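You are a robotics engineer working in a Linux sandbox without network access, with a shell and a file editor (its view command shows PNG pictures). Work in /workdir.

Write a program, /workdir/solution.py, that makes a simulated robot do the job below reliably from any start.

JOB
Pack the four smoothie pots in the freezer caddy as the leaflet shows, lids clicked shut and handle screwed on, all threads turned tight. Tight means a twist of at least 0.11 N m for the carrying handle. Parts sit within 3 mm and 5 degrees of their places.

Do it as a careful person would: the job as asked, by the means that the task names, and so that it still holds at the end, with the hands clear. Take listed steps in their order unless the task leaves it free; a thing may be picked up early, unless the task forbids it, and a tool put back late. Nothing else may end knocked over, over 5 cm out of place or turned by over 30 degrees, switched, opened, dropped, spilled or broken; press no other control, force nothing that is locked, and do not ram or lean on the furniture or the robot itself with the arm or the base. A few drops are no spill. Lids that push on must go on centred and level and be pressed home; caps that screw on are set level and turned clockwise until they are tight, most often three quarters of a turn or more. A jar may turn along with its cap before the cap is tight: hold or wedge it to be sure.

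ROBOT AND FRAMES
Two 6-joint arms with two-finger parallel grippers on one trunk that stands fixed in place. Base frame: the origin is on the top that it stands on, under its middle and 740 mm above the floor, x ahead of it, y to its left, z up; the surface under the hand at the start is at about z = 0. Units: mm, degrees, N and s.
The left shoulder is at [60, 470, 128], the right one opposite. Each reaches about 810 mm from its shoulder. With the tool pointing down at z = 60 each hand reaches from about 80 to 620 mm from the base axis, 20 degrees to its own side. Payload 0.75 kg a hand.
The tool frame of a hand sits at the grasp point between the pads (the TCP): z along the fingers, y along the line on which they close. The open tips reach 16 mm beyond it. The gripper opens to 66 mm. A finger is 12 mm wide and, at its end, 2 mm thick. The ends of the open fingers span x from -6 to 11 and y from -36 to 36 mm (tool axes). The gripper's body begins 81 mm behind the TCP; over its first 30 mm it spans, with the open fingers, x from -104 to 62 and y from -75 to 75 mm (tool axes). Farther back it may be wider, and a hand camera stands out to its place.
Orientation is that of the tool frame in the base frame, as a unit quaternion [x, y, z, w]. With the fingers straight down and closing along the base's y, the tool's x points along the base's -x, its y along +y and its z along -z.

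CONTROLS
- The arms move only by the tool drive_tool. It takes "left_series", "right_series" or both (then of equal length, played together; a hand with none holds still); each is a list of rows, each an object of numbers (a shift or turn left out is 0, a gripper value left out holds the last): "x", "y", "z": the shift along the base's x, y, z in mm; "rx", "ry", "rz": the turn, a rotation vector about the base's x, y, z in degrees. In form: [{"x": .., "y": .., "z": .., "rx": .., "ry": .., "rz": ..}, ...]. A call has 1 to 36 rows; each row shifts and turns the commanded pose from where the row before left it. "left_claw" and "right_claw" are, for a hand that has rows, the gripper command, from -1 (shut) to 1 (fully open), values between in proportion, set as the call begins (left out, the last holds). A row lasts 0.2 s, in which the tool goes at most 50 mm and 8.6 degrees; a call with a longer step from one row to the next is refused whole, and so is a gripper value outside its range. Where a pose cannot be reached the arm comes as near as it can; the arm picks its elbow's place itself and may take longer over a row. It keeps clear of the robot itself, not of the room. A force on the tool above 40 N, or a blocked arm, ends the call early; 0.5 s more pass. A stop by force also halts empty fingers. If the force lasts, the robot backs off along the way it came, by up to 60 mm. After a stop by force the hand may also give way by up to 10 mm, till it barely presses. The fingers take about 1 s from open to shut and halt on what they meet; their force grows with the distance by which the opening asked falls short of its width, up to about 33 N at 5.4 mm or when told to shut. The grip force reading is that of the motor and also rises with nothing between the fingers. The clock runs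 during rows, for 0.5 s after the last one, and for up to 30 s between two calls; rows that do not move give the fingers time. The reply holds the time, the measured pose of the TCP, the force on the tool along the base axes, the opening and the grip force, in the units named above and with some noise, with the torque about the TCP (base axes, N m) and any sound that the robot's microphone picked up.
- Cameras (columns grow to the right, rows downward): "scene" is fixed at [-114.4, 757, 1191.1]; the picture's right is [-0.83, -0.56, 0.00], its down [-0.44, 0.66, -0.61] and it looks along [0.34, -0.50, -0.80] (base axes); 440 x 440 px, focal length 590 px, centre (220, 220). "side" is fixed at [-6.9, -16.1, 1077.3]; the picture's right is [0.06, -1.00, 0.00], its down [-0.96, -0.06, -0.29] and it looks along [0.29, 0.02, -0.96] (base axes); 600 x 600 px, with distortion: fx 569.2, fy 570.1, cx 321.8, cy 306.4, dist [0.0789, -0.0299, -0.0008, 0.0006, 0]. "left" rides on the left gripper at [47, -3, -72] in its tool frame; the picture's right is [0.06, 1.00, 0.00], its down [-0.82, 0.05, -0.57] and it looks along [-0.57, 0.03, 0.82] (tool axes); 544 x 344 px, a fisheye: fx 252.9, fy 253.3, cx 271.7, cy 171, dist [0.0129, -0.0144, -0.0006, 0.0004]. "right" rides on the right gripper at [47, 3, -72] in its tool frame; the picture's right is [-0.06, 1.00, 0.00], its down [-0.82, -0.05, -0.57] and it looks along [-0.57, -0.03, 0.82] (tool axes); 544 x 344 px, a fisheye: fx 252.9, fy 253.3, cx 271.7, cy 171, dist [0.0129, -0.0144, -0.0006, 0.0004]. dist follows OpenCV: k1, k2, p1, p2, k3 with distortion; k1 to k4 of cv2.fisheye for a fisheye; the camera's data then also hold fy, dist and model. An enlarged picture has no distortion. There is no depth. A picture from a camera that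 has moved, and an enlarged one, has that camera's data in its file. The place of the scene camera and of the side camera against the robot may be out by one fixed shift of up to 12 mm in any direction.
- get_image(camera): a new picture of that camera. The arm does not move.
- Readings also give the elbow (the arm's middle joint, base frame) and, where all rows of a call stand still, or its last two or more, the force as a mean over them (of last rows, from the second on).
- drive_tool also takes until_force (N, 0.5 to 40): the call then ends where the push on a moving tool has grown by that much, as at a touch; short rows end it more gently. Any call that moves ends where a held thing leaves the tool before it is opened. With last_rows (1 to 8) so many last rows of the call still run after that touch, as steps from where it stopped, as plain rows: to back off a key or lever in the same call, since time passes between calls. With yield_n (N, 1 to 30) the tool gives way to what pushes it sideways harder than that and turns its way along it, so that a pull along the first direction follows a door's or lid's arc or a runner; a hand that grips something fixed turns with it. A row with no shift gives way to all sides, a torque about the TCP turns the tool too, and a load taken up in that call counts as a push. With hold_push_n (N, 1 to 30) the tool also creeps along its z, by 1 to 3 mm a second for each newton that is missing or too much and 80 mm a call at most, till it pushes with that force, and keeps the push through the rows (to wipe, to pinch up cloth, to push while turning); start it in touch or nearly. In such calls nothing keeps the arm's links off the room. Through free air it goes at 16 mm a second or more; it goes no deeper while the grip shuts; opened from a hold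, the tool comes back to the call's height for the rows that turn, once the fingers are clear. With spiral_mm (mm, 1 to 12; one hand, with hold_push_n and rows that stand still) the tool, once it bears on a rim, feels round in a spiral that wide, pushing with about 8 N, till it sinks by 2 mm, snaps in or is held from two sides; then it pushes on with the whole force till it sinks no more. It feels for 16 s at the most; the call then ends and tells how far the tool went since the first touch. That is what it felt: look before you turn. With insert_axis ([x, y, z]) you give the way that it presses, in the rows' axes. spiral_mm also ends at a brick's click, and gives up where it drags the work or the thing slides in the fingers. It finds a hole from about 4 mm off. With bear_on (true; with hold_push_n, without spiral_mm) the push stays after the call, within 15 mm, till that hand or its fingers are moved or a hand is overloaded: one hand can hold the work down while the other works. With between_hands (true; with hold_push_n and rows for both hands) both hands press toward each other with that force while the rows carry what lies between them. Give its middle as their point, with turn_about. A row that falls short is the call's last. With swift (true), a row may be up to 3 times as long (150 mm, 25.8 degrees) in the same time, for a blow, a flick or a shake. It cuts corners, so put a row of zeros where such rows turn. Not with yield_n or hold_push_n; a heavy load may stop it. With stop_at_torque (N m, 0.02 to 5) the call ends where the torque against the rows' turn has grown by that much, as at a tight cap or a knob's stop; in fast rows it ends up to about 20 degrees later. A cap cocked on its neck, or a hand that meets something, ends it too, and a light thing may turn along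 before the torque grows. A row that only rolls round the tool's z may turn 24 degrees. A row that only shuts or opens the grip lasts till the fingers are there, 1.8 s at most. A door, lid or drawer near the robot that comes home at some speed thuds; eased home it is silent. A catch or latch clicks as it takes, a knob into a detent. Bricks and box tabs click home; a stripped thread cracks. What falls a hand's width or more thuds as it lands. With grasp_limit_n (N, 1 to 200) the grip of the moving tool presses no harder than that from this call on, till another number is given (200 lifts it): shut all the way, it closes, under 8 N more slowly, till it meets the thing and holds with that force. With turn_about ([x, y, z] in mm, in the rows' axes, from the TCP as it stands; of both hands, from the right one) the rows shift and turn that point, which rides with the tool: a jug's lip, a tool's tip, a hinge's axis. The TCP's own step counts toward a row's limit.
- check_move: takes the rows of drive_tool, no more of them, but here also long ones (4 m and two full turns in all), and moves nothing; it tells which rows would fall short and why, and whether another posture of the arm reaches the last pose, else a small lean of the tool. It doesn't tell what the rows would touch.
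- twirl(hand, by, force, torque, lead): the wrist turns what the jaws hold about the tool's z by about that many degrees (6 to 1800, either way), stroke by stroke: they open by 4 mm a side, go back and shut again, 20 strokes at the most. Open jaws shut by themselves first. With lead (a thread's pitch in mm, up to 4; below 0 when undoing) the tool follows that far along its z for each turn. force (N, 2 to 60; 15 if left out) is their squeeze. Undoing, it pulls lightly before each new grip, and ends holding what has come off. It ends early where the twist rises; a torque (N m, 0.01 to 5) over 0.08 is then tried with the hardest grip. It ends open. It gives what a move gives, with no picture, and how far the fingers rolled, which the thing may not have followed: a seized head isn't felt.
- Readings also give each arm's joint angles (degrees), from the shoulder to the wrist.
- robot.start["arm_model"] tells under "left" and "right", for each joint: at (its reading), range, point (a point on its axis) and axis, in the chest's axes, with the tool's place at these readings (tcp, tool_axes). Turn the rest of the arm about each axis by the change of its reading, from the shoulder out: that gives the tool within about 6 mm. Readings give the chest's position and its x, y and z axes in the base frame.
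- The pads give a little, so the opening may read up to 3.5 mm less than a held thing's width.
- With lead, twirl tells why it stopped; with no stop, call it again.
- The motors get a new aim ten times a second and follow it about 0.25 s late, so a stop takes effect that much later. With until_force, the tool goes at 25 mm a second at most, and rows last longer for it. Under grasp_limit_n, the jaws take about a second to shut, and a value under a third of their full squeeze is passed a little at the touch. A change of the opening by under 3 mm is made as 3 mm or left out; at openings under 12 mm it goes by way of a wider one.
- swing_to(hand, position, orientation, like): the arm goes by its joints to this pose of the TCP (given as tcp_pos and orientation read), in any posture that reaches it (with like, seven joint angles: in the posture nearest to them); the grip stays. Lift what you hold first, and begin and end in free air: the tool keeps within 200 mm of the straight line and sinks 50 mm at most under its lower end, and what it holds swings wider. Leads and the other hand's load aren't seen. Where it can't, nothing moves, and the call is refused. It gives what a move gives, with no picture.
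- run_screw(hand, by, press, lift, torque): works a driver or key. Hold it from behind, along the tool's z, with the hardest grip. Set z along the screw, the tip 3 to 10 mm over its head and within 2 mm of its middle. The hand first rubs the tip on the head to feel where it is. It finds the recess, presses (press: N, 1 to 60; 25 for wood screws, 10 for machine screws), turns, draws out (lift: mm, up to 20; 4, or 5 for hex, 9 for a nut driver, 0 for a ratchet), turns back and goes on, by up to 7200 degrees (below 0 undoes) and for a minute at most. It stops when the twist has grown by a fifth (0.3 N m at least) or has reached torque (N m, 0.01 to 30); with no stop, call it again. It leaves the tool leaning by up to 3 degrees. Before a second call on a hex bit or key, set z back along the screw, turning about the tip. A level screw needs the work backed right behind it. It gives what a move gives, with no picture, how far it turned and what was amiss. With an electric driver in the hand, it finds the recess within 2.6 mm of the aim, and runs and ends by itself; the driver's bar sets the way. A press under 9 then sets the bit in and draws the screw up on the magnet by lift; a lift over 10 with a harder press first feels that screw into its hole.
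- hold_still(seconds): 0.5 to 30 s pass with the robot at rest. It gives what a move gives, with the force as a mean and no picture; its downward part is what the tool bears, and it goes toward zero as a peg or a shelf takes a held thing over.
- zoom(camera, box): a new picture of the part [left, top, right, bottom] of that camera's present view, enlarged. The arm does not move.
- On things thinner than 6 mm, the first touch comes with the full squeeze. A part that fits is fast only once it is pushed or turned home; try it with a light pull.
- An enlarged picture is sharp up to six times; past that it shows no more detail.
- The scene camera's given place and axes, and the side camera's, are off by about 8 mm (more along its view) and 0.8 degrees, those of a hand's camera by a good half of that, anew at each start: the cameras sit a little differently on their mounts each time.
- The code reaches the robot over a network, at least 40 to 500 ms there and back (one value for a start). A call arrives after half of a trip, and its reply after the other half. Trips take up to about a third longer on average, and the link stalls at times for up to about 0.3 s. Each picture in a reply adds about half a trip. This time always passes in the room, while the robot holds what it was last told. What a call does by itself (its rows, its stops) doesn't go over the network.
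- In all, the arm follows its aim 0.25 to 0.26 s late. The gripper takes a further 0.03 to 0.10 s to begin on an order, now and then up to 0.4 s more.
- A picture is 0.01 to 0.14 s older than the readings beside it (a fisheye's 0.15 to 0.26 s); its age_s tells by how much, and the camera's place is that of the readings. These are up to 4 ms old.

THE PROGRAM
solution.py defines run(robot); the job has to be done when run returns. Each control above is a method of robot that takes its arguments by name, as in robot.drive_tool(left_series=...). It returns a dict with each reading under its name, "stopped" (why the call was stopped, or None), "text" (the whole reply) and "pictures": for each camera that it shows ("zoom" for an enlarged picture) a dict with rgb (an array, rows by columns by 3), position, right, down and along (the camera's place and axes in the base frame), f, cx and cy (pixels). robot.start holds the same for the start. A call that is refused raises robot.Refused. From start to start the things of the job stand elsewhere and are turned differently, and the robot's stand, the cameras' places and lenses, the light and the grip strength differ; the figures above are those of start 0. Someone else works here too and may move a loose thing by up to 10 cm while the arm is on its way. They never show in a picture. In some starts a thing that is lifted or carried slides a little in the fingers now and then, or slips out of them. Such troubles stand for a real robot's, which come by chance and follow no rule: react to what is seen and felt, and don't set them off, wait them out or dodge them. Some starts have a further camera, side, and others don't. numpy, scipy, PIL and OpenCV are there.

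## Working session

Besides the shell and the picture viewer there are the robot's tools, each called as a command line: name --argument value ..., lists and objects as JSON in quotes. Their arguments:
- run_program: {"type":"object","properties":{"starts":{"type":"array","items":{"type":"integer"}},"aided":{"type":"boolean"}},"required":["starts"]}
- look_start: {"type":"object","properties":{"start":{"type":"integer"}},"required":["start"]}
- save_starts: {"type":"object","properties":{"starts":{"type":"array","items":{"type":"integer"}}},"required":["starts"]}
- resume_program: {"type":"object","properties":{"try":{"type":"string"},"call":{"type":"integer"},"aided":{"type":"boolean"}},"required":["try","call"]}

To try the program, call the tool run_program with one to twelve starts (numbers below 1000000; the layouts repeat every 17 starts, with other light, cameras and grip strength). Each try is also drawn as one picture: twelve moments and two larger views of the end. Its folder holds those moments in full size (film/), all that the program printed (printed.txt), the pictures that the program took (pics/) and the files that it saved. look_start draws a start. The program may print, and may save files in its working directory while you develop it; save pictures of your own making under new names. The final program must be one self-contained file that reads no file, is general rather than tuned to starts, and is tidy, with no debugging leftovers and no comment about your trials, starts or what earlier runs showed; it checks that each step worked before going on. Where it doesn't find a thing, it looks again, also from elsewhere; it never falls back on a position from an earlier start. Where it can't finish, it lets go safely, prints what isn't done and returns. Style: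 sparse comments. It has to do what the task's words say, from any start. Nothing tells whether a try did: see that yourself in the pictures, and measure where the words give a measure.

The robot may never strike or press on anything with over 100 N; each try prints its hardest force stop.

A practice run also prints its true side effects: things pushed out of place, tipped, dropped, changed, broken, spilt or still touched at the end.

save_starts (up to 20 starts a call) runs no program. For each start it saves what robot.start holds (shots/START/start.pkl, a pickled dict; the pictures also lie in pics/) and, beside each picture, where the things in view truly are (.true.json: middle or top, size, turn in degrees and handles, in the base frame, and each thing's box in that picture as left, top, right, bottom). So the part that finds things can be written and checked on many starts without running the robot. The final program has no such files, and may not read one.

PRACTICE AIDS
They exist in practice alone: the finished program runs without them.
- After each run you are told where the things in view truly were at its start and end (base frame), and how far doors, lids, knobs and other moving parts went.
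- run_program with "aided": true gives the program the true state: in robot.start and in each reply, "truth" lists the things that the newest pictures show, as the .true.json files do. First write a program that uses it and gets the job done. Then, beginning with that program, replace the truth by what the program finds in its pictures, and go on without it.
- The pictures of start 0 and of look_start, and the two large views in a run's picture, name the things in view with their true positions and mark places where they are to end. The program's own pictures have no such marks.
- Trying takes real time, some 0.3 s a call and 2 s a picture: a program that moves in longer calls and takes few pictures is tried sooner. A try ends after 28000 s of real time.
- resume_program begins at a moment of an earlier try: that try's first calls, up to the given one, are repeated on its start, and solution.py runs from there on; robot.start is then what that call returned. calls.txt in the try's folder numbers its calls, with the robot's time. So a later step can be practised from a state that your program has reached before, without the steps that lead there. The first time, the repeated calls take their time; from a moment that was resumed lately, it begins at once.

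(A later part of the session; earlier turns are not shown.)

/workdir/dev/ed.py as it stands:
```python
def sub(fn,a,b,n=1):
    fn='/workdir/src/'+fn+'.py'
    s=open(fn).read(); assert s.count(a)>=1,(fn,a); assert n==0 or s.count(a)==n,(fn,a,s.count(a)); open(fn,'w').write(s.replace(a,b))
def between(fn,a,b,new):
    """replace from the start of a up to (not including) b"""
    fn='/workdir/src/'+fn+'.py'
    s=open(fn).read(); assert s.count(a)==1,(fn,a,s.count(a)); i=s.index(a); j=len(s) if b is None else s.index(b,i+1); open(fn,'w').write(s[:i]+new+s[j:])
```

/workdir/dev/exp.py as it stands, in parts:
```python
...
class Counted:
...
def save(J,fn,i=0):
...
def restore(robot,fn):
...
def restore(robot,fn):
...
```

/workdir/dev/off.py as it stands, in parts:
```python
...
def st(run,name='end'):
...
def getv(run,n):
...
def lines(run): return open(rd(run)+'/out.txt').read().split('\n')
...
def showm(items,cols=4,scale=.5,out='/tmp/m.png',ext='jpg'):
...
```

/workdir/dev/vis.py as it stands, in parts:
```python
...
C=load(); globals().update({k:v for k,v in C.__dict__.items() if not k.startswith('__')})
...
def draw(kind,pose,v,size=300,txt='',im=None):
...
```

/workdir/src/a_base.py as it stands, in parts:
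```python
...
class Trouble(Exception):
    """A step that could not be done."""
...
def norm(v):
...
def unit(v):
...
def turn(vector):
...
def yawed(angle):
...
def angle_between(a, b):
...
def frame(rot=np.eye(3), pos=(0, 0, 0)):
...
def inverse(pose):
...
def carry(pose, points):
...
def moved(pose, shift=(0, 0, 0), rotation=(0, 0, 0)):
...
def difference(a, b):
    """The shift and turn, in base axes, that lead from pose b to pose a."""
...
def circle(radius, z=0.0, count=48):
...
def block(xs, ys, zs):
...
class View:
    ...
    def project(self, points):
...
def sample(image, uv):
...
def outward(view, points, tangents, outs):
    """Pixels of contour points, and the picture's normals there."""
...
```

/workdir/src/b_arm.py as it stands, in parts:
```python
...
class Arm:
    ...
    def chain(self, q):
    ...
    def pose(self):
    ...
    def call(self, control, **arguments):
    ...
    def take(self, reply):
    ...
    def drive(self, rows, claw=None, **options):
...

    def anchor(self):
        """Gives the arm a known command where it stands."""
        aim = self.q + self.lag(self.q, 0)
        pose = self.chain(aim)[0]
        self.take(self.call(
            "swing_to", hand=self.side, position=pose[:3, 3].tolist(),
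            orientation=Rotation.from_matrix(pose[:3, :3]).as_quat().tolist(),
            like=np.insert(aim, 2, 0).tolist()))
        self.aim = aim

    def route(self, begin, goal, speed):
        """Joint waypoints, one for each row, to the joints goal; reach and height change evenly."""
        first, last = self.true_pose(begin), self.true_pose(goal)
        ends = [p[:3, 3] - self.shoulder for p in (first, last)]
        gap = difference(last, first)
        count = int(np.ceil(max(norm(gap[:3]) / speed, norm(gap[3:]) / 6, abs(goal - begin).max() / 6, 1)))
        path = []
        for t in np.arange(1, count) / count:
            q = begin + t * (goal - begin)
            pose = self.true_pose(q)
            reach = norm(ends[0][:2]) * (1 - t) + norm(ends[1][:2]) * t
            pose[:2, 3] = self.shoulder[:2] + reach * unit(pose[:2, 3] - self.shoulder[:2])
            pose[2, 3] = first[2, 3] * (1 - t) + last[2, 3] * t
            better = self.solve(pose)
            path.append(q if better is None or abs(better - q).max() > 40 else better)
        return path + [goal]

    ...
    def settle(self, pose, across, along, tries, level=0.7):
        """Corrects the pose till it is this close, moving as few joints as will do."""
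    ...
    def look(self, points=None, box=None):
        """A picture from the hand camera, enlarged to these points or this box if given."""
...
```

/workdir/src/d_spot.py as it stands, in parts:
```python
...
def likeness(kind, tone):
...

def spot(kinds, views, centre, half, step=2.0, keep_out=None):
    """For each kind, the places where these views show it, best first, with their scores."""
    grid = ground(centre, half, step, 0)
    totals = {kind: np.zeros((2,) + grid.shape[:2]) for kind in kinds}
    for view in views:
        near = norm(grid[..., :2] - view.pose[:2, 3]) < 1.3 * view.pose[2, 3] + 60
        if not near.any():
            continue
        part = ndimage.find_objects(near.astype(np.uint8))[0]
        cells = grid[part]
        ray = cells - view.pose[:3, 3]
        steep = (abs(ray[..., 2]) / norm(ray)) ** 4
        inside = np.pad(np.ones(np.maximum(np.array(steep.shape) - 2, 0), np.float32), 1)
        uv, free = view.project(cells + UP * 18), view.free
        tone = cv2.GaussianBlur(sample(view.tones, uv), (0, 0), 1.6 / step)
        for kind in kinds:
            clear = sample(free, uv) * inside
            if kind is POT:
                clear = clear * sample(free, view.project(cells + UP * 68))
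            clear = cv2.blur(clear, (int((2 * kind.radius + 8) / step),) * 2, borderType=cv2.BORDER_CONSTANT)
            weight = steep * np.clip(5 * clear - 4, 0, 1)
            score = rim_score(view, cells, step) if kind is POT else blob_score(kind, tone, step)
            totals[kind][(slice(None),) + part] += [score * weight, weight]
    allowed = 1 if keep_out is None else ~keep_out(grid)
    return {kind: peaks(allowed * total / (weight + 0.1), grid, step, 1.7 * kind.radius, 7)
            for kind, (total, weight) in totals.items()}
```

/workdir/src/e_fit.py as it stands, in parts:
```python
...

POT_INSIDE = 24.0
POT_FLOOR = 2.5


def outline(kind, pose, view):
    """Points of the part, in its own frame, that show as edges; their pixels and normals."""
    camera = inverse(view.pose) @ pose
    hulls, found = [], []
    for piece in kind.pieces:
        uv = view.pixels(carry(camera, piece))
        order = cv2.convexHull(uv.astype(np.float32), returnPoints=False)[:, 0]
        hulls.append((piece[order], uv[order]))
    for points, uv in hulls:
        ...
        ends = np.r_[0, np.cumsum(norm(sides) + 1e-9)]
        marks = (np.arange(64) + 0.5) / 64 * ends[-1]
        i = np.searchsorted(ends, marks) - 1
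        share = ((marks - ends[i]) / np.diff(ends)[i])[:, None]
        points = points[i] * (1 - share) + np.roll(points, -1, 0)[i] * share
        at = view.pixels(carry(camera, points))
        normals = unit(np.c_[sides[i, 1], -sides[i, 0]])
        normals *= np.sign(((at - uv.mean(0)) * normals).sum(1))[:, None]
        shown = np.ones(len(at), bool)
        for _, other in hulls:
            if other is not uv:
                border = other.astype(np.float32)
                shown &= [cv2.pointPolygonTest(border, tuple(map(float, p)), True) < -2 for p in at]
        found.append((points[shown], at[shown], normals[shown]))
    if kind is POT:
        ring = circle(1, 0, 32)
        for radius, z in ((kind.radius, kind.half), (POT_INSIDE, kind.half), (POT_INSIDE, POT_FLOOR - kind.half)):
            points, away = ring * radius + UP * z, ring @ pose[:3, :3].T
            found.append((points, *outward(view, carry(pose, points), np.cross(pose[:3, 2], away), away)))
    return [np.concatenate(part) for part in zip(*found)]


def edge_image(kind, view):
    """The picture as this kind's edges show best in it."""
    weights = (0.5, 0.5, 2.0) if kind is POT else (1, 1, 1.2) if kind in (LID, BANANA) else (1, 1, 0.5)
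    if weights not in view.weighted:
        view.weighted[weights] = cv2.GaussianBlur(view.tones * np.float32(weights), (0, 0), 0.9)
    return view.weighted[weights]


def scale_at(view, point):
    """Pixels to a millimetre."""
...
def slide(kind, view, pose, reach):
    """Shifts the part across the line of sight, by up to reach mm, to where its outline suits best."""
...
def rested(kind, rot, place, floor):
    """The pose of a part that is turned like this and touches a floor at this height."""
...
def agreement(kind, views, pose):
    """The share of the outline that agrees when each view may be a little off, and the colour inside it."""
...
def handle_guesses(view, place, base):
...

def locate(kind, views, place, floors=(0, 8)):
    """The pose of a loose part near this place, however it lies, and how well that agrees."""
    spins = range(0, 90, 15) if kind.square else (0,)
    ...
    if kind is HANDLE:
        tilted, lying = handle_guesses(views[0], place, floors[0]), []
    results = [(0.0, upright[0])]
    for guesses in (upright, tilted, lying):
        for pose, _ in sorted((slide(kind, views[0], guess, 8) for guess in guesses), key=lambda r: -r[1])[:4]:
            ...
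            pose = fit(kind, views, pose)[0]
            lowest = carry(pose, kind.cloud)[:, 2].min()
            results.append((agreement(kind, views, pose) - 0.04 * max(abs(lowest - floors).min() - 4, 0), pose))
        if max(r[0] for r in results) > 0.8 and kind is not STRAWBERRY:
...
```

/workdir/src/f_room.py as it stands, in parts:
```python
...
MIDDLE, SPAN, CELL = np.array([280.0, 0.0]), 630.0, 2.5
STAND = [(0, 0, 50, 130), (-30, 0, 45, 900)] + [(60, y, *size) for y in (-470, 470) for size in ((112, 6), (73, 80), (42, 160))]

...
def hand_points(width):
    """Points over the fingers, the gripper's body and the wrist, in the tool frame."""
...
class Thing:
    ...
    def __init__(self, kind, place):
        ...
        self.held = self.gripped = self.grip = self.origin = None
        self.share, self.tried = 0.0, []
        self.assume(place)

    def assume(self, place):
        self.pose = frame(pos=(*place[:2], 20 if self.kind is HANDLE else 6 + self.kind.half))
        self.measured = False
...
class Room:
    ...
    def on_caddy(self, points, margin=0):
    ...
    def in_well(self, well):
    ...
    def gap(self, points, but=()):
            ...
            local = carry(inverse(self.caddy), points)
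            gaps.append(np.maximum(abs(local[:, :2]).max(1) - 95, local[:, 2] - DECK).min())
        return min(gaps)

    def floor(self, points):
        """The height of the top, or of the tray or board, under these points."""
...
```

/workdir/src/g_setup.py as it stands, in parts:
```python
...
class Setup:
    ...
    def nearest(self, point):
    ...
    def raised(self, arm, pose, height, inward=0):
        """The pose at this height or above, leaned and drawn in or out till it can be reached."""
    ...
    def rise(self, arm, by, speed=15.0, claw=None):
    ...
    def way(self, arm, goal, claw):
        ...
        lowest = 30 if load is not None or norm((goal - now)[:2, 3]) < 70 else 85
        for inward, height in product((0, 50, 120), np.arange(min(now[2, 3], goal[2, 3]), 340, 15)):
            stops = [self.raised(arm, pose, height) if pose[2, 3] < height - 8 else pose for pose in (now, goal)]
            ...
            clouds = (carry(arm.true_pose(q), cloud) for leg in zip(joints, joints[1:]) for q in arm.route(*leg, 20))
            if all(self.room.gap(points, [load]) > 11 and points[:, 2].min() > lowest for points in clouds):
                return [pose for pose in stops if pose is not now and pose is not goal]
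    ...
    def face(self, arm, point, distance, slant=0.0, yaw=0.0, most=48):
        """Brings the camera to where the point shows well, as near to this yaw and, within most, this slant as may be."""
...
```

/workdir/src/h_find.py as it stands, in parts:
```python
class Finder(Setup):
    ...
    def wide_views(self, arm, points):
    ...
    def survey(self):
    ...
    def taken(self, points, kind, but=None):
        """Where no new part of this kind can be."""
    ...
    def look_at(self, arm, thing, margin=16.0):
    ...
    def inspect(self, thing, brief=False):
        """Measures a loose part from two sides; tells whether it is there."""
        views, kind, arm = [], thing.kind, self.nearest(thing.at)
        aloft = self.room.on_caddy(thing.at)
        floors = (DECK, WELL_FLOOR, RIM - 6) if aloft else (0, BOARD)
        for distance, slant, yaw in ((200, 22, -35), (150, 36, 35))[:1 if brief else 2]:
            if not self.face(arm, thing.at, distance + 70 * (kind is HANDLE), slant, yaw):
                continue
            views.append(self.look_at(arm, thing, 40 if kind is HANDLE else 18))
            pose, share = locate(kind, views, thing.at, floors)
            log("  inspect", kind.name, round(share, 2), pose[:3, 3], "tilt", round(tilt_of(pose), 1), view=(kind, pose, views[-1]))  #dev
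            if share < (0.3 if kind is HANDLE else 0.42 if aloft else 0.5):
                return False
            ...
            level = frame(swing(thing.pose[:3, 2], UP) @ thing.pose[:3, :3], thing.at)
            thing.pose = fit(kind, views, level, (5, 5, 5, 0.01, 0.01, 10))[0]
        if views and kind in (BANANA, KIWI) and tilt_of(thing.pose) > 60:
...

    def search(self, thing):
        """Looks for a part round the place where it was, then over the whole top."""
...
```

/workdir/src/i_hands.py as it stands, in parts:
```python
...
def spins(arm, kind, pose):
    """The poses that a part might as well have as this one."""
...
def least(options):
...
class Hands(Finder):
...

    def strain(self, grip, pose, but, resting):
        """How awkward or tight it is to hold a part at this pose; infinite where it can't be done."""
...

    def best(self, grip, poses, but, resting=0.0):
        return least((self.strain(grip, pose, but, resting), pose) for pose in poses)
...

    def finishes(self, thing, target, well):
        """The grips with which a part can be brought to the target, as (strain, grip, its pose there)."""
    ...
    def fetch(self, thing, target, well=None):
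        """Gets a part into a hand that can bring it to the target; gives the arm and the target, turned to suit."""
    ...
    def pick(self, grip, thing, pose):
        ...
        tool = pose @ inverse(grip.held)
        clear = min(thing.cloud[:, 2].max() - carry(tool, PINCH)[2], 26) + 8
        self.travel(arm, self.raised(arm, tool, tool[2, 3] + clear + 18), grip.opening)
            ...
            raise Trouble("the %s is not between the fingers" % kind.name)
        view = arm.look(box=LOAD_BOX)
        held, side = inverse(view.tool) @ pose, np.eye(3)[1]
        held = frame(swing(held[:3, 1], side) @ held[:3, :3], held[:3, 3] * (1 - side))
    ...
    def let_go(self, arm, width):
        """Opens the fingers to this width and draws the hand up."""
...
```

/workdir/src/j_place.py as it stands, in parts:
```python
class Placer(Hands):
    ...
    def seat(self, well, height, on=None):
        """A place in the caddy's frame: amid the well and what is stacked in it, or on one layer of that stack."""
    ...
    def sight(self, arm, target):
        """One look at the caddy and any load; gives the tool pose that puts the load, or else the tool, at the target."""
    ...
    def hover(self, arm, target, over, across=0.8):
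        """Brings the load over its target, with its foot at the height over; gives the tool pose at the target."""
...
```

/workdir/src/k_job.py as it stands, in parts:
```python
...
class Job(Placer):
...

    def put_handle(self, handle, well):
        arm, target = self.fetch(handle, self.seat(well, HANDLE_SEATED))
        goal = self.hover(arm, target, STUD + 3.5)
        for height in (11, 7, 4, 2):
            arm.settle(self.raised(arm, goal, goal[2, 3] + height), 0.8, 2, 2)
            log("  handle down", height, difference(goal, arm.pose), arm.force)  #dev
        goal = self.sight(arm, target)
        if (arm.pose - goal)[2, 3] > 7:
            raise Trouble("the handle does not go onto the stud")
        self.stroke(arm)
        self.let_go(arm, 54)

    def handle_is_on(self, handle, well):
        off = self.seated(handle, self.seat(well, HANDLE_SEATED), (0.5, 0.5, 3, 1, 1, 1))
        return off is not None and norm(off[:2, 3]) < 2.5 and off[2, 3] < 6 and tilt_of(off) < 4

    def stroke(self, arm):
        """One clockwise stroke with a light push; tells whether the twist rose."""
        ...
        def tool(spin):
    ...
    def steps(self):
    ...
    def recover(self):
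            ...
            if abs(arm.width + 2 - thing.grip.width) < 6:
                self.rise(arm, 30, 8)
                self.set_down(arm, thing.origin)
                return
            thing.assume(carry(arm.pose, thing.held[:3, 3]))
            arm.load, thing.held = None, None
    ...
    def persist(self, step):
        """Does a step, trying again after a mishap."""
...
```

```bash
cd /workdir && python - <<'EOF'
import sys; sys.path.insert(0,'dev')
from ed import *
sub('e_fit','''POT_INSIDE = 24.0
POT_FLOOR = 2.5

''','''POT_INSIDE = 24.0
POT_RIMS = ((POT.radius, POT.half), (POT_INSIDE, POT.half), (POT_INSIDE, 2.5 - POT.half))
HANDLE_RIMS = ((17.5, 47.5), (9.6, -34))


def outside(uv, hulls):
    shown = np.ones(len(uv), bool)
    for hull in hulls:
        shown &= [cv2.pointPolygonTest(hull.astype(np.float32), tuple(map(float, p)), True) < -2 for p in uv]
    return shown

''')
between('e_fit','        shown = np.ones(len(at), bool)\n        for _, other','    return [np.concatenate(part)','''        shown = outside(at, [other for _, other in hulls if other is not uv])
        found.append((points[shown], at[shown], normals[shown]))
    # A pot's rims show through it; from above, the glossy handle's stand out more than its outline.
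    from_above = angle_between(view.pose[:3, 3] - pose[:3, 3], pose[:3, 2]) < 30
    for radius, z in POT_RIMS if kind is POT else HANDLE_RIMS if kind is HANDLE and from_above else ():
        points, away = circle(radius, z, 32), circle(1, 0, 32) @ pose[:3, :3].T
        at, normals = outward(view, carry(pose, points), np.cross(pose[:3, 2], away), away)
        shown = outside(at, [uv for piece, (_, uv) in zip(kind.pieces, hulls) if piece[:, 2].min() > z - 1e-6 and kind is HANDLE])
        found.append((points[shown], at[shown], normals[shown]))
''')
EOF
grep -n POT_FLOOR src/*.py
cat > dev/hfit.py <<'EOF'
from off import *
import re
old=C.edge_image
def mk(w):
    def ei(kind,view):
        if kind is not HANDLE: return old(kind,view)
        return cv2.GaussianBlur(view.rgb.astype(np.float32)*np.float32(w)/200,(0,0),0.9) if len(w)==3 else cv2.GaussianBlur(view.tones*np.float32(w[:3]),(0,0),0.9)
    return ei
items=[]
for run in ((33,6),(33,15),(32,4),(32,5)):
    L=lines(run); i0=[i for i,l in enumerate(L) if 'STEP 22' in l][0]
    for l in L[i0:]:
        m=re.search(r'#(\d+)$',l)
        if m: items.append((run,int(m.group(1)),l[5:].split()[0]+l[5:].split()[1][:4]))
ims=[]
for run,n,what in items:
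    if run==(33,6) and n>181: continue
    k,p,v=getv(run,n)
    if k is not HANDLE or p[2,2]<.95 or angle_between(v.pose[:3,3]-p[:3,3],UP)>30: continue
    s='%s %3d %-12s z%.0f'%(run,n,what[:9],p[2,3])
    if what[:3] in('abo','ref','ins'): p=moved(p,UP*(50-p[2,3]))
    elif run==(33,6): p=moved(p,UP*2.5)
    for w in (None,(0,.6,1),(.5,.5,2,0)):
        C.edge_image=old if w is None else mk(w)
        q,sh=C.fit(k,[v],C.slide(k,v,p,4)[0],(2,2,.5,.3,.3,1),first=p)
        foot=carry(inverse(v.tool),carry(q,[0,0,-50]))-carry(inverse(v.tool),carry(p,[0,0,-50]))
        s+=' | %.2f %5.1f %5.1f %5.1f'%(sh,*foot)
        if w is None and run==(33,6) and n in(169,171,172,175): ims.append(cv2.resize(draw(k,q,v,None),(500,500)))
    print(s)
cv2.imwrite('/tmp/m.png',np.vstack([np.hstack(ims[:2]),np.hstack(ims[2:])]))
EOF
cd dev && python hfit.py
```

```text
(33, 6) 168 inhand       z73 | 0.60  -0.2  -0.1  -0.3 | 0.34   0.9  -3.2   0.6 | 0.36   1.3  -3.2   1.5
(33, 6) 169 inspectha    z50 | 0.69   0.1  -0.0  -0.1 | 0.64   0.3  -0.1  -0.2 | 0.66   0.2  -0.2  -0.1
(33, 6) 171 above0.58    z47 | 0.52   1.0   0.0   0.1 | 0.59   3.1   0.2  -0.3 | 0.66   3.1   0.2  -0.4
(33, 6) 172 reference    z48 | 0.62   3.6   0.1  -0.4 | 0.61   3.6   0.1  -0.4 | 0.63   3.6   0.1  -0.4
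(33, 6) 173 inhand       z141 | 0.65   3.6   0.1  -0.0 | 0.68   3.7   0.0  -0.2 | 0.67   3.6   0.0  -0.1
(33, 6) 174 inhand       z101 | 0.61   3.6  -0.1  -0.2 | 0.64   3.7  -0.2  -0.2 | 0.64   3.7  -0.1  -0.2
(33, 6) 175 inhand       z101 | 0.63   3.6  -0.1  -0.2 | 0.66   3.7  -0.2  -0.0 | 0.64   3.7  -0.1  -0.1
(33, 6) 176 inhand       z94 | 0.66   3.8   0.1  -0.4 | 0.65   3.9   0.1  -0.6 | 0.68   3.9   0.1  -0.6
(33, 6) 177 inhand       z68 | 0.63   3.7  -0.0  -0.3 | 0.57   3.8   0.0  -0.2 | 0.62   3.8   0.0  -0.4
(33, 6) 178 inspectha    z50 | 0.69  -0.0  -0.0  -0.1 | 0.65   0.1  -0.0  -0.2 | 0.67   0.1  -0.1  -0.1
(33, 6) 180 above0.51    z48 | 0.67   3.0   0.3  -0.4 | 0.59   3.0   0.4  -0.4 | 0.64   3.0   0.4  -0.4
(33, 6) 181 reference    z48 | 0.33   1.4  -0.3   0.2 | 0.56   3.7  -0.6  -0.9 | 0.60   3.7  -0.2  -0.9
(33, 15) 177 inspectha    z54 | 0.64  -1.1  -0.1  -0.1 | 0.63  -1.0  -0.1  -0.2 | 0.61  -1.0  -0.1  -0.2
(33, 15) 179 above0.66    z52 | 0.64  -0.3  -0.0  -0.2 | 0.65  -0.2   0.1  -0.2 | 0.66  -0.2   0.1  -0.3
(33, 15) 180 reference    z51 | 0.58  -0.2   0.2  -0.4 | 0.59   0.2  -0.2  -0.5 | 0.60   0.1   0.1  -0.5
(33, 15) 181 inhand       z142 | 0.64   0.0  -0.0   0.1 | 0.62   0.2  -0.0  -0.1 | 0.62   0.1  -0.0  -0.1
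(33, 15) 182 inhand       z103 | 0.62  -0.0  -0.0   0.1 | 0.62   0.3  -0.0  -0.3 | 0.61   0.1  -0.1  -0.1
(33, 15) 183 inhand       z90 | 0.57  -0.0  -0.0   0.0 | 0.62   0.1  -0.2  -0.2 | 0.61   0.1  -0.2  -0.1
(33, 15) 184 seatedhan    z88 | 0.63  -0.0  -0.0  -0.1 | 0.53   0.2  -0.1  -0.3 | 0.59   0.0  -0.0  -0.1
(33, 15) 185 handle0.5    z88 | 0.59  -0.0   0.1  -0.0 | 0.56   0.2   0.2  -0.3 | 0.58   0.1   0.1  -0.2
(33, 15) 186 handle0.5    z88 | 0.56   0.0   0.0   0.1 | 0.59   0.3   0.1  -0.6 | 0.58   0.2   0.1  -0.4
(33, 15) 187 handle0.5    z87 | 0.59   0.0   0.0  -0.0 | 0.53   0.2   0.1  -0.5 | 0.55   0.2   0.0  -0.5
(33, 15) 188 handle0.5    z85 | 0.57  -0.0   0.0   0.2 | 0.57   0.2   0.0  -0.2 | 0.61   0.1  -0.0  -0.1
(32, 4) 197 inspectha    z48 | 0.70   0.5  -0.0   0.0 | 0.67   0.7  -0.0  -0.1 | 0.68   0.6  -0.0  -0.1
(32, 4) 199 above0.65    z48 | 0.64   0.3   0.0   0.2 | 0.63   0.4   0.0   0.1 | 0.64   0.4   0.0   0.1
(32, 4) 200 reference    z48 | 0.59   0.4  -0.1   0.4 | 0.61   0.6  -0.1   0.5 | 0.63   0.6  -0.1   0.4
(32, 4) 201 inhand       z144 | 0.65  -0.0  -0.1   0.0 | 0.67   0.1  -0.1  -0.1 | 0.64   0.0  -0.0  -0.0
(32, 4) 202 inhand       z102 | 0.61  -0.0  -0.1   0.1 | 0.63   0.1  -0.2  -0.0 | 0.59   0.0  -0.1  -0.1
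(32, 4) 203 inhand       z91 | 0.61  -0.0  -0.0   0.1 | 0.58   0.1  -0.0  -0.1 | 0.57   0.0  -0.1  -0.1
(32, 4) 204 seatedhan    z88 | 0.60   0.0  -0.0  -0.1 | 0.53   0.1  -0.0  -0.3 | 0.55   0.1   0.0  -0.2
(32, 4) 205 handle0.5    z88 | 0.57   0.1   0.0  -0.2 | 0.56   0.1  -0.0  -0.2 | 0.57   0.1  -0.0  -0.2
(32, 4) 206 handle0.5    z88 | 0.56   0.1  -0.0   0.1 | 0.59   0.3  -0.0  -0.4 | 0.57   0.2  -0.1  -0.3
(32, 4) 207 handle0.5    z87 | 0.58   0.1  -0.0  -0.1 | 0.60   0.1  -0.0  -0.3 | 0.59   0.1  -0.0  -0.2
(32, 4) 208 handle0.5    z86 | 0.59   0.1   0.0   0.1 | 0.60   0.2   0.0  -0.3 | 0.60   0.2  -0.0  -0.2
(32, 4) 209 seatedhan    z85 | 0.63   0.0  -0.0  -0.1 | 0.59   0.1  -0.1  -0.2 | 0.59   0.1  -0.1  -0.1
(32, 5) 171 inspectha    z51 | 0.67  -0.4  -0.1  -0.1 | 0.62  -0.2  -0.1  -0.1 | 0.65  -0.3  -0.1  -0.1
(32, 5) 173 above0.66    z49 | 0.68   0.2  -0.1  -0.1 | 0.64   0.3  -0.1  -0.1 | 0.66   0.3  -0.1  -0.2
(32, 5) 174 reference    z49 | 0.59   0.2   0.1   0.1 | 0.63   0.6   0.0  -0.2 | 0.63   0.5   0.1   0.0
(32, 5) 175 inhand       z144 | 0.66  -0.0   0.0   0.1 | 0.65   0.2  -0.1  -0.3 | 0.66   0.1  -0.0  -0.1
(32, 5) 176 inhand       z102 | 0.64  -0.0   0.0   0.1 | 0.65   0.1  -0.1  -0.3 | 0.65   0.0  -0.0  -0.1
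(32, 5) 177 inhand       z90 | 0.57  -0.0   0.1   0.1 | 0.57  -0.0  -0.2  -0.1 | 0.58  -0.0  -0.1  -0.0
(32, 5) 178 seatedhan    z88 | 0.65  -0.1  -0.1   0.1 | 0.55   0.2   0.1  -0.2 | 0.60   0.1   0.0  -0.2
(32, 5) 179 handle0.5    z89 | 0.59   0.0   0.0  -0.2 | 0.59   0.2  -0.0  -0.2 | 0.59   0.1  -0.0  -0.2
(32, 5) 180 handle0.5    z87 | 0.52  -0.1   0.1   0.1 | 0.58   0.3  -0.1  -0.5 | 0.55   0.2  -0.2  -0.3
(32, 5) 181 handle0.5    z87 | 0.58   0.1   0.0  -0.1 | 0.59   0.2  -0.0  -0.4 | 0.60   0.2  -0.1  -0.4
(32, 5) 182 handle0.5    z86 | 0.60   0.0   0.0   0.2 | 0.56   0.2   0.1  -0.1 | 0.58   0.1   0.0  -0.0
(32, 5) 183 seatedhan    z85 | 0.65   0.0  -0.0   0.0 | 0.60   0.2  -0.0  -0.3 | 0.65   0.1  -0.0  -0.2
```

View /tmp/m.png

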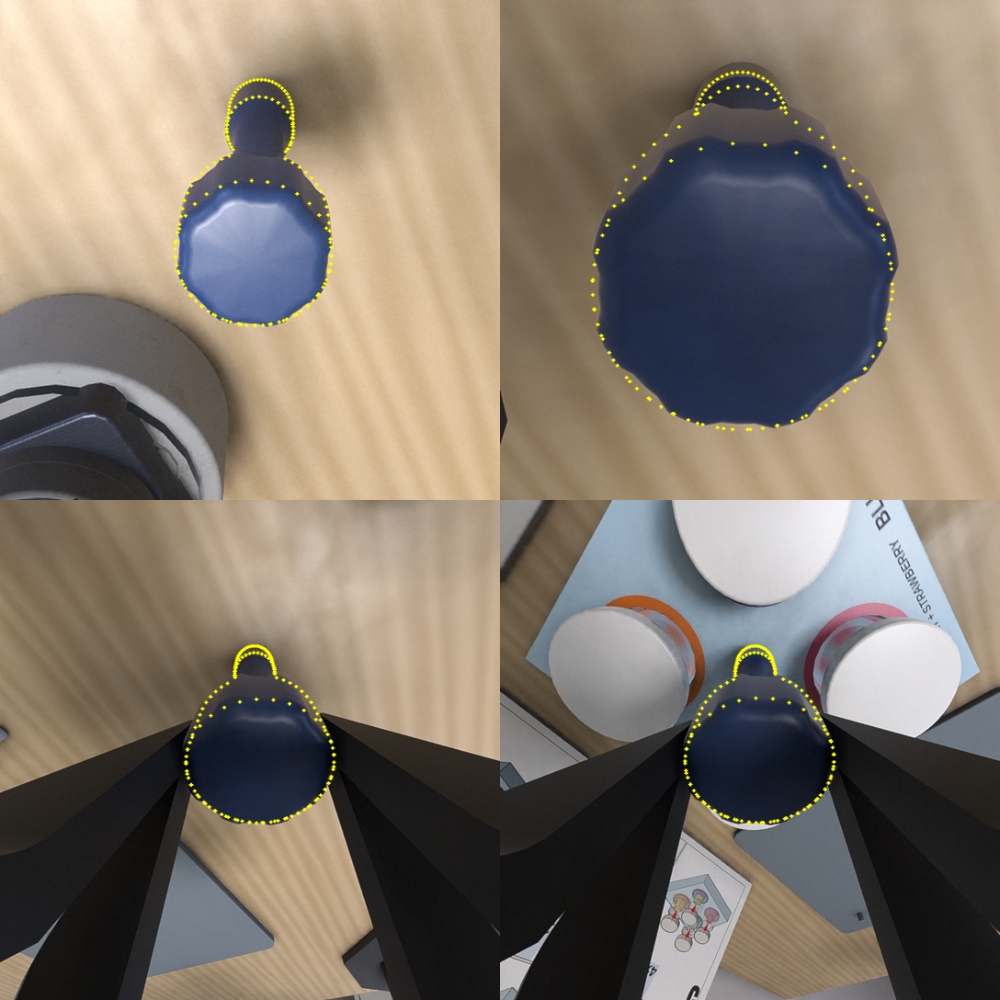

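```bash
cd /workdir/dev && cat > hfit2.py <<'EOF'
from off import *
import re,collections
old=C.edge_image
def mk(w):
    def ei(kind,view):
        return cv2.GaussianBlur(view.tones*np.float32(w[:3]),(0,0),0.9)
    return ei
items=[]
for run in ((33,6),(33,15),(32,4),(32,5)):
    L=lines(run); i0=[i for i,l in enumerate(L) if 'STEP 22' in l][0]
    for l in L[i0:]:
        m=re.search(r'#(\d+)$',l)
        if m: items.append((run,int(m.group(1)),l[5:].split()[0]+l[5:].split()[1][:4]))
W=((1,1,.5),(1,1,1.2),(.7,.7,1.5),(.5,.5,2),(.3,.3,2))
R=collections.defaultdict(list)
for run,n,what in items:
    k,p,v=getv(run,n)
    if k is not HANDLE: continue
    up=p[2,2]>.95 and p[2,3]!=73 and not 70<p[2,3]<77
    ax=angle_between(v.pose[:3,3]-p[:3,3],p[:3,2])<30
    if up and what[:3] in('abo','ref','ins'): p=moved(p,UP*(50-p[2,3]))
    elif up and run==(33,6): p=moved(p,UP*2.5)
    res=[]
    for w in W:
        C.edge_image=mk(w)
        q,sh=C.fit(k,[v],C.slide(k,v,p,4)[0],(2,2,.5,.3,.3,1),first=p)
        res.append((sh,q[:3,3]))
    best=max(res,key=lambda r:r[0])[1]
    for w,(sh,q) in zip(W,res): R[(bool(up),bool(ax),w)].append((sh,norm(q-best)))
for k,v in sorted(R.items()):
    v=np.array(v); print(k,len(v),'share %.2f min %.2f'%(v[:,0].mean(),v[:,0].min()),'off>1:',(v[:,1]>1).sum(),'max %.1f'%v[:,1].max())
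EOF
python hfit2.py
```

```text
(False, False, (0.3, 0.3, 2)) 18 share 0.78 min 0.66 off>1: 0 max 0.4
(False, False, (0.5, 0.5, 2)) 18 share 0.79 min 0.67 off>1: 0 max 0.4
(False, False, (0.7, 0.7, 1.5)) 18 share 0.81 min 0.71 off>1: 0 max 0.4
(False, False, (1, 1, 0.5)) 18 share 0.85 min 0.77 off>1: 0 max 0.2
(False, False, (1, 1, 1.2)) 18 share 0.83 min 0.76 off>1: 0 max 0.3
(False, True, (0.3, 0.3, 2)) 3 share 0.49 min 0.36 off>1: 0 max 0.5
(False, True, (0.5, 0.5, 2)) 3 share 0.52 min 0.38 off>1: 0 max 0.3
(False, True, (0.7, 0.7, 1.5)) 3 share 0.53 min 0.38 off>1: 0 max 0.5
(False, True, (1, 1, 0.5)) 3 share 0.54 min 0.39 off>1: 0 max 0.2
(False, True, (1, 1, 1.2)) 3 share 0.54 min 0.40 off>1: 0 max 0.3
(True, False, (0.3, 0.3, 2)) 7 share 0.71 min 0.65 off>1: 0 max 0.3
(True, False, (0.5, 0.5, 2)) 7 share 0.71 min 0.64 off>1: 0 max 0.3
(True, False, (0.7, 0.7, 1.5)) 7 share 0.72 min 0.64 off>1: 0 max 0.2
(True, False, (1, 1, 0.5)) 7 share 0.75 min 0.62 off>1: 0 max 0.2
(True, False, (1, 1, 1.2)) 7 share 0.73 min 0.63 off>1: 0 max 0.2
(True, True, (0.3, 0.3, 2)) 56 share 0.62 min 0.41 off>1: 0 max 0.4
(True, True, (0.5, 0.5, 2)) 56 share 0.62 min 0.41 off>1: 0 max 0.3
(True, True, (0.7, 0.7, 1.5)) 56 share 0.62 min 0.40 off>1: 0 max 0.4
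(True, True, (1, 1, 0.5)) 56 share 0.61 min 0.33 off>1: 3 max 2.1
(True, True, (1, 1, 1.2)) 56 share 0.62 min 0.37 off>1: 2 max 1.7
```

```bash
cd /workdir/dev && cat > t1.py <<'EOF'
from off import *
J=st((33,14)); a=J.arms[0]
print(a.q,a.pose.round(2), a.points.round(0), a.limits.T)
P=carry(a.pose,hand_points(66)); 
r=norm(P[:,:2]-a.shoulder[:2])
i=np.argsort(r)[:8]; print(np.c_[r[i],P[i],hand_points(66)[i]].round(0))
pose,pts,ax=a.chain(a.q); print(pts.round(0))
import glob
# closest approaches that worked
rows=[]
for d in glob.glob('/workdir/runs/03[23]_*'):
    for l in open(d+'/trace.txt'):
        w=l.split(); q=np.array(w[19:25],float); arm=J.arms[w[0]=='r']
        if q[2]>135:
            P=carry(arm.chain(q)[0],hand_points(66)); r=norm(P[:,:2]-arm.shoulder[:2]); i=r.argmin()
            rows.append((r[i],P[i,2],*hand_points(66)[i],*q,int(d.split('start')[1])))
rows.sort(); print(np.array(rows[:60:3]).round(0))
EOF
python t1.py
```

```text
[ 16.08 -21.09 151.44  -0.12  50.31 130.5 ] [[  0.42  -0.91   0.01 233.45]
 [ -0.91  -0.42  -0.02 415.55]
 [  0.02  -0.    -1.    35.79]
 [  0.     0.     0.     1.  ]] [[ 60. 470.  80.]
 [ 60. 470. 128.]
 [143. 366. 403.]
 [268. 210. 416.]
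 [330. 132. 423.]
 [329. 133. 318.]] [[-175. -104.    2. -175. -105. -175.]
 [ 175.   70.  178.  175.  126.  175.]]
[[  61.  120.  480.  158. -104.   75. -125.]
 [  61.  121.  479.  114. -104.   75.  -81.]
 [  69.  129.  462.  159.  -83.   75. -125.]
 [  70.  129.  461.  115.  -83.   75.  -81.]
 [  82.  140.  489.  158. -104.   54. -125.]
 [  82.  140.  489.  114. -104.   54.  -81.]
 [  82.  138.  443.  159.  -62.   75. -125.]
 [  83.  138.  442.  115.  -62.   75.  -81.]]
[[ 60. 470.  80.]
 [ 60. 470. 128.]
 [ 10. 485. 429.]
 [156. 442. 300.]
 [229. 421. 235.]
 [228. 422. 130.]]
[[  41.  247.   62.  -75. -125.  103.  -43.  145.    1.   75.  -48.   15.]
 [  56.  263.   62.  -75. -125.   39.  -41.  140.   -3.   75.   44.    6.]
 [  57.  221.   62.   75. -125.   38.  -39.  147.   -6.   65.   48.    5.]
 [  60.  119. -104.   75.  -81.   16.  -21.  151.   -0.   51.  130.   14.]
 [  61.  120. -104.   75.  -81.   16.  -21.  151.   -0.   51.  130.   14.]
 [  63.  259.   62.  -75. -125.    7.  -37.  140.    2.   76.  -45.   14.]
 [  64.  277.   62.  -75. -125.   19.  -40.  137.    4.   79.  -43.    5.]
 [  67.  202.   62.   75. -125.   30.  -34.  149.    8.   59.  -50.   15.]
 [  71.  173.   62.   75. -125.  117.  -31.  152.  -18.   51.   65.    4.]
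 [  72.  248.   62.  -75. -125.   39.  -35.  141.    3.   72.  -44.    9.]
 [  82.  249.   62.  -75. -125.   36.  -33.  140.    3.   72.  -44.    9.]
 [  88.  310.   45.   45. -235.   41.  -40.  151.   -0.   53.   -2.   15.]
 [  90.  283.   45.   45. -235.   41.  -37.  155.   -1.   46.    0.   15.]
 [  91.  255.   45.  -45. -235.   42.  -31.  159.   -2.   36.    1.   15.]
 [  92.  158.   62.   32. -125.  112.  -25.  155.   -3.   50.   17.   15.]
 [  92.  146.   62.   32. -125.  112.  -22.  156.   -3.   46.   18.   15.]
 [  92.  144.   62.   32. -125.  112.  -21.  156.   -2.   45.   18.   15.]
 [  93.  145.   62.   32. -125.  112.  -21.  156.   -2.   46.   18.   15.]
 [  94.  158.   62.  -54. -125.   91.  -23.  154.    2.   49.  -19.    5.]
 [  95.  174.   62.  -54. -125.   92.  -26.  152.    1.   54.  -19.    5.]]
```

```bash
cd /workdir && python - <<'EOF'
import sys; sys.path.insert(0,'dev')
from ed import *
between('e_fit','    weights = (0.5, 0.5, 2.0) if kind is POT','    if weights not in','''    weights = {POT: (0.5, 0.5, 2), HANDLE: (0.7, 0.7, 1.5), LID: (1, 1, 1.2), BANANA: (1, 1, 1.2)}.get(kind, (1, 1, 0.5))
''')
sub('f_room','((112, 6), (73, 80), (42, 160))','((112, 6), (73, 175))')
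sub('f_room','self.share, self.tried = 0.0, []','self.share, self.tried, self.missed = 0.0, [], []')
between('b_arm','    def anchor(self):','    def route(','''    def anchor(self):
        """Gives the arm a known command where it stands; backs out first if that is too near the robot's body."""
        for backed in range(5):
            aim = self.q + self.lag(self.q, 0)
            pose = self.chain(aim)[0]
            try:
                self.take(self.call("swing_to", hand=self.side, position=pose[:3, 3].tolist(), like=np.insert(aim, 2, 0).tolist(),
                                    orientation=Rotation.from_matrix(pose[:3, :3]).as_quat().tolist()))
                self.aim = aim
                break
            except Trouble:
                self.drive([np.r_[-7 * pose[:3, 2], 0, 0, 0]] * 3 + [STILL])
        if backed:
            raise Trouble("the %s arm came too near the robot's body" % self.side)

''')
sub('g_setup','for inward, height in product((0, 50, 120), np.arange(min(now[2, 3], goal[2, 3]), 340, 15)):','for margin, inward, height in product((11, 3), (0, 50, 120), np.arange(min(now[2, 3], goal[2, 3]), 340, 15)):')
sub('g_setup','self.room.gap(points, [load]) > 11 and','self.room.gap(points, [load]) > margin and')
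sub('h_find','''            thing.pose = fit(kind, views, level, (5, 5, 5, 0.01, 0.01, 10))[0]''','''            if kind is HANDLE and not aloft:
                level[2, 3] = self.room.floor(thing.at[None])[0] + kind.half
            thing.pose = fit(kind, views, level, (5, 5, 0.1 if kind is HANDLE else 5, 0.01, 0.01, 10))[0]''')
between('i_hands','    def best(self','    def finishes','''    def best(self, grip, poses, but):
        return least((self.strain(grip, pose, but), pose) for pose in poses)

    def pick_strain(self, grip, thing, pose):
        """The best way round to grip a part at this pose; ways that have missed it count against."""
        def missed(spun):
            return sum(np.trace((spun @ inverse(grip.held))[:3, :3] @ rot.T) > 2.7 for rot in thing.missed)

        resting = carry(pose, thing.kind.cloud)[:, 2].min() - 1
        return least((self.strain(grip, spun, [thing], resting) + 2 * missed(spun), spun)
                     for spun in spins(grip.arm, thing.kind, pose))

''')
sub('i_hands','def strain(self, grip, pose, but, resting):','def strain(self, grip, pose, but, resting=0.0):')
sub('i_hands','''        clear = min(thing.cloud''','''        thing.missed.append(tool[:3, :3])
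        clear = min(thing.cloud''')
sub('i_hands','''        view = arm.look(box=LOAD_BOX)
        held, side''','''        thing.missed.pop()
        view = arm.look(box=LOAD_BOX)
        held, side''')
between('k_job','    def put_handle(self','    def handle_is_on','''    def put_handle(self, handle, well):
        """Lowers the handle onto the stud; where it only stands on the stud's top, feels for it a little aside."""
        arm, target = self.fetch(handle, self.seat(well, HANDLE_SEATED))
        goal = self.hover(arm, target, STUD + 3.5)
        for x, y in ((0, 0), (-1.7, 0), (1.7, 0), (0, -1.7), (0, 1.7), (-3.2, 0), (3.2, 0)):
            aside = moved(goal, goal[:3, :2] @ (x, y))
            for height in (15, 11, 7, 4, 2):
                arm.settle(self.raised(arm, aside, aside[2, 3] + height), 0.8, 2, 4 if height == 15 else 2)
                log("  handle down", height, difference(aside, arm.pose), arm.force)  #dev
            goal = self.sight(arm, target)
            if (arm.pose - goal)[2, 3] < 7.5:
                self.stroke(arm)
                return self.let_go(arm, 54)
        raise Trouble("the handle does not go onto the stud")

''')
sub('k_job','''                self.rise(arm, 30, 8)
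                self.set_down''','''                self.rise(arm, 55, 8)
                self.set_down''')
EOF
sed -i 's/        if not hasattr(t,.tried.): t.tried=\[\]; t.share=0/        if not hasattr(t,"missed"): t.missed=[]/' dev/exp.py
cd dev && python - <<'EOF'
from off import *
showm([((33,9),128),((33,9),129)],2,.8,ext='png')
EOF
```

```text
(no output)
```

View /tmp/m.png

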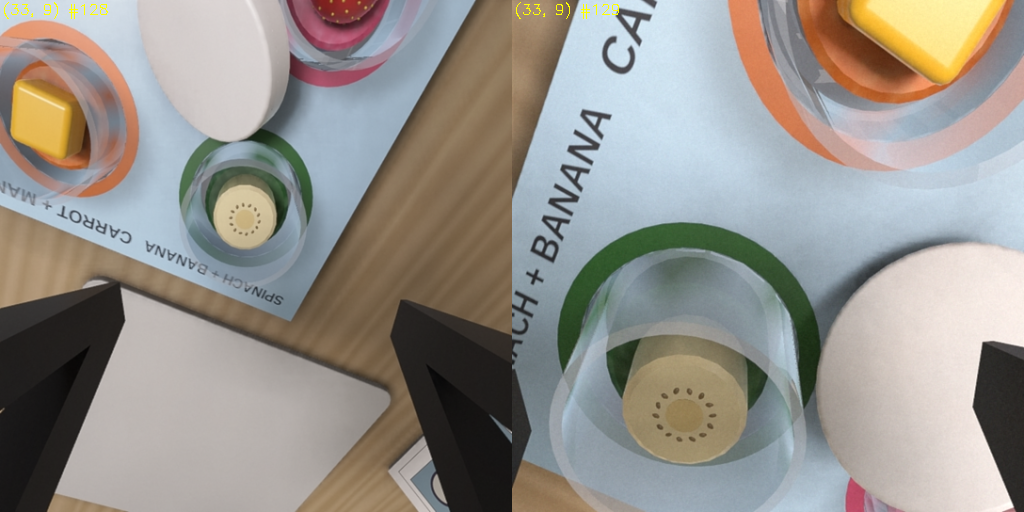

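```bash
cd /workdir && python - <<'EOF'
import sys; sys.path.insert(0,'dev')
from ed import *
sub('d_spot','''def spot(kinds, views''','''def spot_fallen(kind, views, caddy, known):
    """The places over the caddy where these views show most of this kind's colour, apart from the known parts."""
    span = np.arange(-99, 100, 3)
    points = carry(caddy, [block(span, span, [z]) for z in range(26, 104, 4)])
    score = 0
    for view in views:
        like = likeness(kind, cv2.GaussianBlur(view.tones, (0, 0), 1.5)) * view.free * (view.rgb.max(2) > 40)
        for cloud in known:
            cv2.fillConvexPoly(like, cv2.convexHull(view.project(cloud).astype(np.int32)), 0)
        like = cv2.GaussianBlur(like.astype(np.float32), (0, 0), 0.5 * kind.radius * scale_at(view, caddy[:3, 3] + 55 * UP))
        score = score + np.sqrt(sample(like, view.project(points))) / len(views)
    found = []
    for _ in range(3):
        cell = np.unravel_index(score.argmax(), score.shape)
        found.append((points[cell], score[cell]))
        score[norm((points - points[cell])[..., :2]) < kind.radius + 8] = 0
    return found


def spot(kinds, views''')
between('e_fit','def locate(kind','    results = [(0.0','''def resting_guesses(kind, view, place, floors):
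    """Poses of a part on a floor: upright, tilted and lying."""
    spins = range(0, 90, 15) if kind.square else (0,)
    tilts = (8, 15) if kind in (POT, LID) else (14, 25)
    upright = [rested(kind, yawed(spin), place, floor) for spin in spins for floor in floors]
    if kind is HANDLE:
        return upright, handle_guesses(view, place, floors[0])
    tilted = [rested(kind, turn(yawed(way)[0] * tilt) @ yawed(spin), place, floors[0])
              for way in range(0, 360, 45) for tilt in tilts for spin in spins[::2]]
    lying = [rested(kind, yawed(way) @ turn([0, 127 if kind is STRAWBERRY else 90, 0]), place, floor)
             for way in range(0, 360 if kind is STRAWBERRY else 180, 15) for floor in floors if not kind.square]
    return upright, tilted, lying


def free_guesses(kind, place):
    """Poses of a part with its middle at this place, more and more tilted."""
    bands = ((0, 20), (40, 60), (80, 100, 125)[:3 if kind in (STRAWBERRY, HANDLE) else 1])
    return [[frame(turn(yawed(way)[0] * tilt) @ yawed(spin), place) for tilt in tilts for way in range(0, 360, 24 if tilt else 360)
             for spin in range(0, 90, 22 if kind.square else 90)] for tilts in bands[:2 if kind.square else 3]]


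def locate(kind, views, place, floors):
    """The pose of a loose part near this place, however it lies, and how well that agrees.

    With no floors given, the part may rest on anything.
    """
    groups = resting_guesses(kind, views[0], place, floors) if floors else free_guesses(kind, place)
''')
sub('e_fit','''    results = [(0.0, upright[0])]
    for guesses in (upright, tilted, lying):''','''    results = [(0.0, groups[0][0])]
    for guesses in groups:''')
sub('e_fit','''            lowest = carry(pose, kind.cloud)[:, 2].min()
            results.append((agreement(kind, views, pose) - 0.04 * max(abs(lowest - floors).min() - 4, 0), pose))''','''            afloat = abs(carry(pose, kind.cloud)[:, 2].min() - floors).min() if floors else 0
            results.append((agreement(kind, views, pose) - 0.04 * max(afloat - 4, 0), pose))''')
between('h_find','        aloft = self.room.on_caddy(thing.at)','            log("  inspect"','''        aloft = self.room.on_caddy(thing.at)
        if aloft and thing.at[2] < WELL_FLOOR + kind.half - 5:
            return False
        for distance, slant, yaw in ((190, 8, -35), (160, 24, 35)) if aloft else ((200, 22, -35), (150, 36, 35))[:2 - brief]:
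            if not self.face(arm, thing.at, distance + 70 * (kind is HANDLE), slant, yaw):
                continue
            views.append(self.look_at(arm, thing, 40 if kind is HANDLE else 18))
            pose, share = locate(kind, views, thing.at, () if aloft else (0, BOARD))
''')
sub('h_find','0.42 if aloft else 0.5','0.35 if aloft else 0.5')
between('h_find','    def search(self, thing):',None,'''    def on_top(self, thing, last, far):
        """Likely places of a lost part on the top: round where it last was, or anywhere."""
        kind, arm = thing.kind, self.nearest(last)
        out = unit((last - arm.shoulder) * [1, 1, 0])
        views = self.survey() if far else self.wide_views(arm, [last + yawed(way) @ out * 70 for way in (60, 180, 300)])
        centre, half = (MIDDLE, SPAN) if far else (last, 200)
        return spot([kind], views, centre, half, 2.0, lambda at: self.taken(at, kind, thing))[kind][:3]

    def on_deck(self, thing):
        """Likely places of a part that has fallen onto the caddy."""
        room = self.room
        centre, arm = room.caddy[:3, 3] + UP * 50, self.nearest(room.caddy[:3, 3])
        if thing.kind is POT:
            return [(carry(room.caddy, [*at, WELL_FLOOR + POT.half]), 1) for well, at in WELLS.items() if not room.in_well(well)]
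        views = [arm.look(box=[140, 0, 404, 264]) for slant, yaw in ((8, 0), (28, 50), (28, -50)) if self.face(arm, centre, 240, slant, yaw)]
        known = [other.cloud for other in room.things if other.kind is thing.kind and other.well]
        return [found for found in spot_fallen(thing.kind, views, room.caddy, known) if found[1] > 0.3] if views else []

    def search(self, thing):
        """Looks for a part where it may have fallen or been put, then over the whole top."""
        last = thing.at * [1, 1, 0]
        looks = [partial(self.on_top, thing, last, False), partial(self.on_top, thing, last, True)]
        looks.insert(0 if self.room.on_caddy(last, 15) else 1, partial(self.on_deck, thing))
        for look in looks:
            places = look()
            log("search", thing.kind.name, look.func.__name__, [(p.round(), round(s, 2)) for p, s in places])  #dev
            for place, _ in places:
                thing.assume(place)
                if self.inspect(thing):
                    return
        thing.assume(last[:2])
        raise Trouble("the %s was not found" % thing.kind.name)
''')
sub('f_room','''        self.pose = frame(pos=(*place[:2], 20 if self.kind is HANDLE else 6 + self.kind.half))''','''        """Takes the thing to be at about this place; on the top, if no height is given."""
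        self.pose = frame(pos=(*place, 20 if self.kind is HANDLE else 6 + self.kind.half)[:3])''')
sub('k_job','thing.assume(carry(arm.pose, thing.held[:3, 3]))','thing.assume(carry(arm.pose, thing.held[:3, 3])[:2])')
sub('f_room','''            gaps.append(np.maximum(abs(local[:, :2]).max(1) - 95, local[:, 2] - DECK).min())
''','''            gaps.append(np.maximum(abs(local[:, :2]).max(1) - 95, local[:, 2] - DECK).min())
            gaps.append(np.maximum(norm(local[:, :2]) - 6, local[:, 2] - STUD).min())
''')
EOF
cat >> dev/exp.py <<'EOF'
def inject(J,p,seed,kinds=None):
    """practice only: lets things fall over the caddy"""
    rng=np.random.default_rng(seed); orig=Arm.drive; plan={}
    def drive(self,rows,claw=None,**o):
        t=self.load
        if t is not None and t not in plan: plan[t]=rng.uniform(-25,110) if rng.random()<p and (kinds is None or t.kind in kinds) else None
        if t is not None and plan[t] is not None and not o:
            at=carry(self.pose,t.held[:3,3]); P_=at+np.cumsum(np.array(rows)[:,:3],0)
            depth=95-abs(carry(inverse(J.room.caddy),P_)[:,:2]).max(1)
            run=np.cumsum(norm(np.array(rows)[:,:2])*(depth>-25))-25
            if run[-1]>-10 and depth[-1]>20:
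                f=np.linspace(0,len(rows),len(rows)*20+1); r=np.interp(f,np.arange(len(rows)+1),np.r_[-25,run]); k=f[min(np.searchsorted(r,min(plan[t],run[-1]-.01)),len(f)-1)]
                plan[t]=None; i=min(int(k),len(rows)-1)
                orig(self,list(rows[:i])+[np.array(rows[i])*(k-i)]+[STILL],claw)
                w=self.width; orig(self,[STILL],min(66,w+8)); P('INJECTED',t.kind.name,carry(inverse(J.room.caddy),carry(self.pose,t.held[:3,3])))
                orig(self,[STILL]*3,0); self.aim=None
                raise Trouble('injected slip')
        return orig(self,rows,claw,**o)
    Arm.drive=drive
def stress(robot,p,seed,kinds=None,stop=99,fn=None):
    J,i0=restore(robot,fn) if fn else (Job(Counted(robot)),0); inject(J,p,seed,kinds); C.TRIES=3
    for i,(name,f) in enumerate(J.steps()):
        if i<i0: continue
        if i>=stop: break
        P('=== STEP',i,name,'t=%.0f'%max(a.reply.get('clock',0) for a in J.arms),'real %.0f'%(time.time()-T0)); save(J,'s%02d.pkl'%i,i)
        try: J.persist(f)
        except Trouble as e: P('FAILED',name,e); break
        except Exception as e: P('FAILED',traceback.format_exc()); break
    save(J,'end.pkl',i); P('end',J.doubts)
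EOF
cat > solution.py <<'EOF'
import sys; sys.path.insert(0,'/workdir/dev')
from exp import *
def run(robot):
    J,i=restore(robot,'/workdir/runs/033_start9/end.pkl')
    J.persist(list(J.steps())[14][1]); P('done 14'); J.persist(list(J.steps())[15][1]); P('done 15')
EOF
```

```text
(no output)
```

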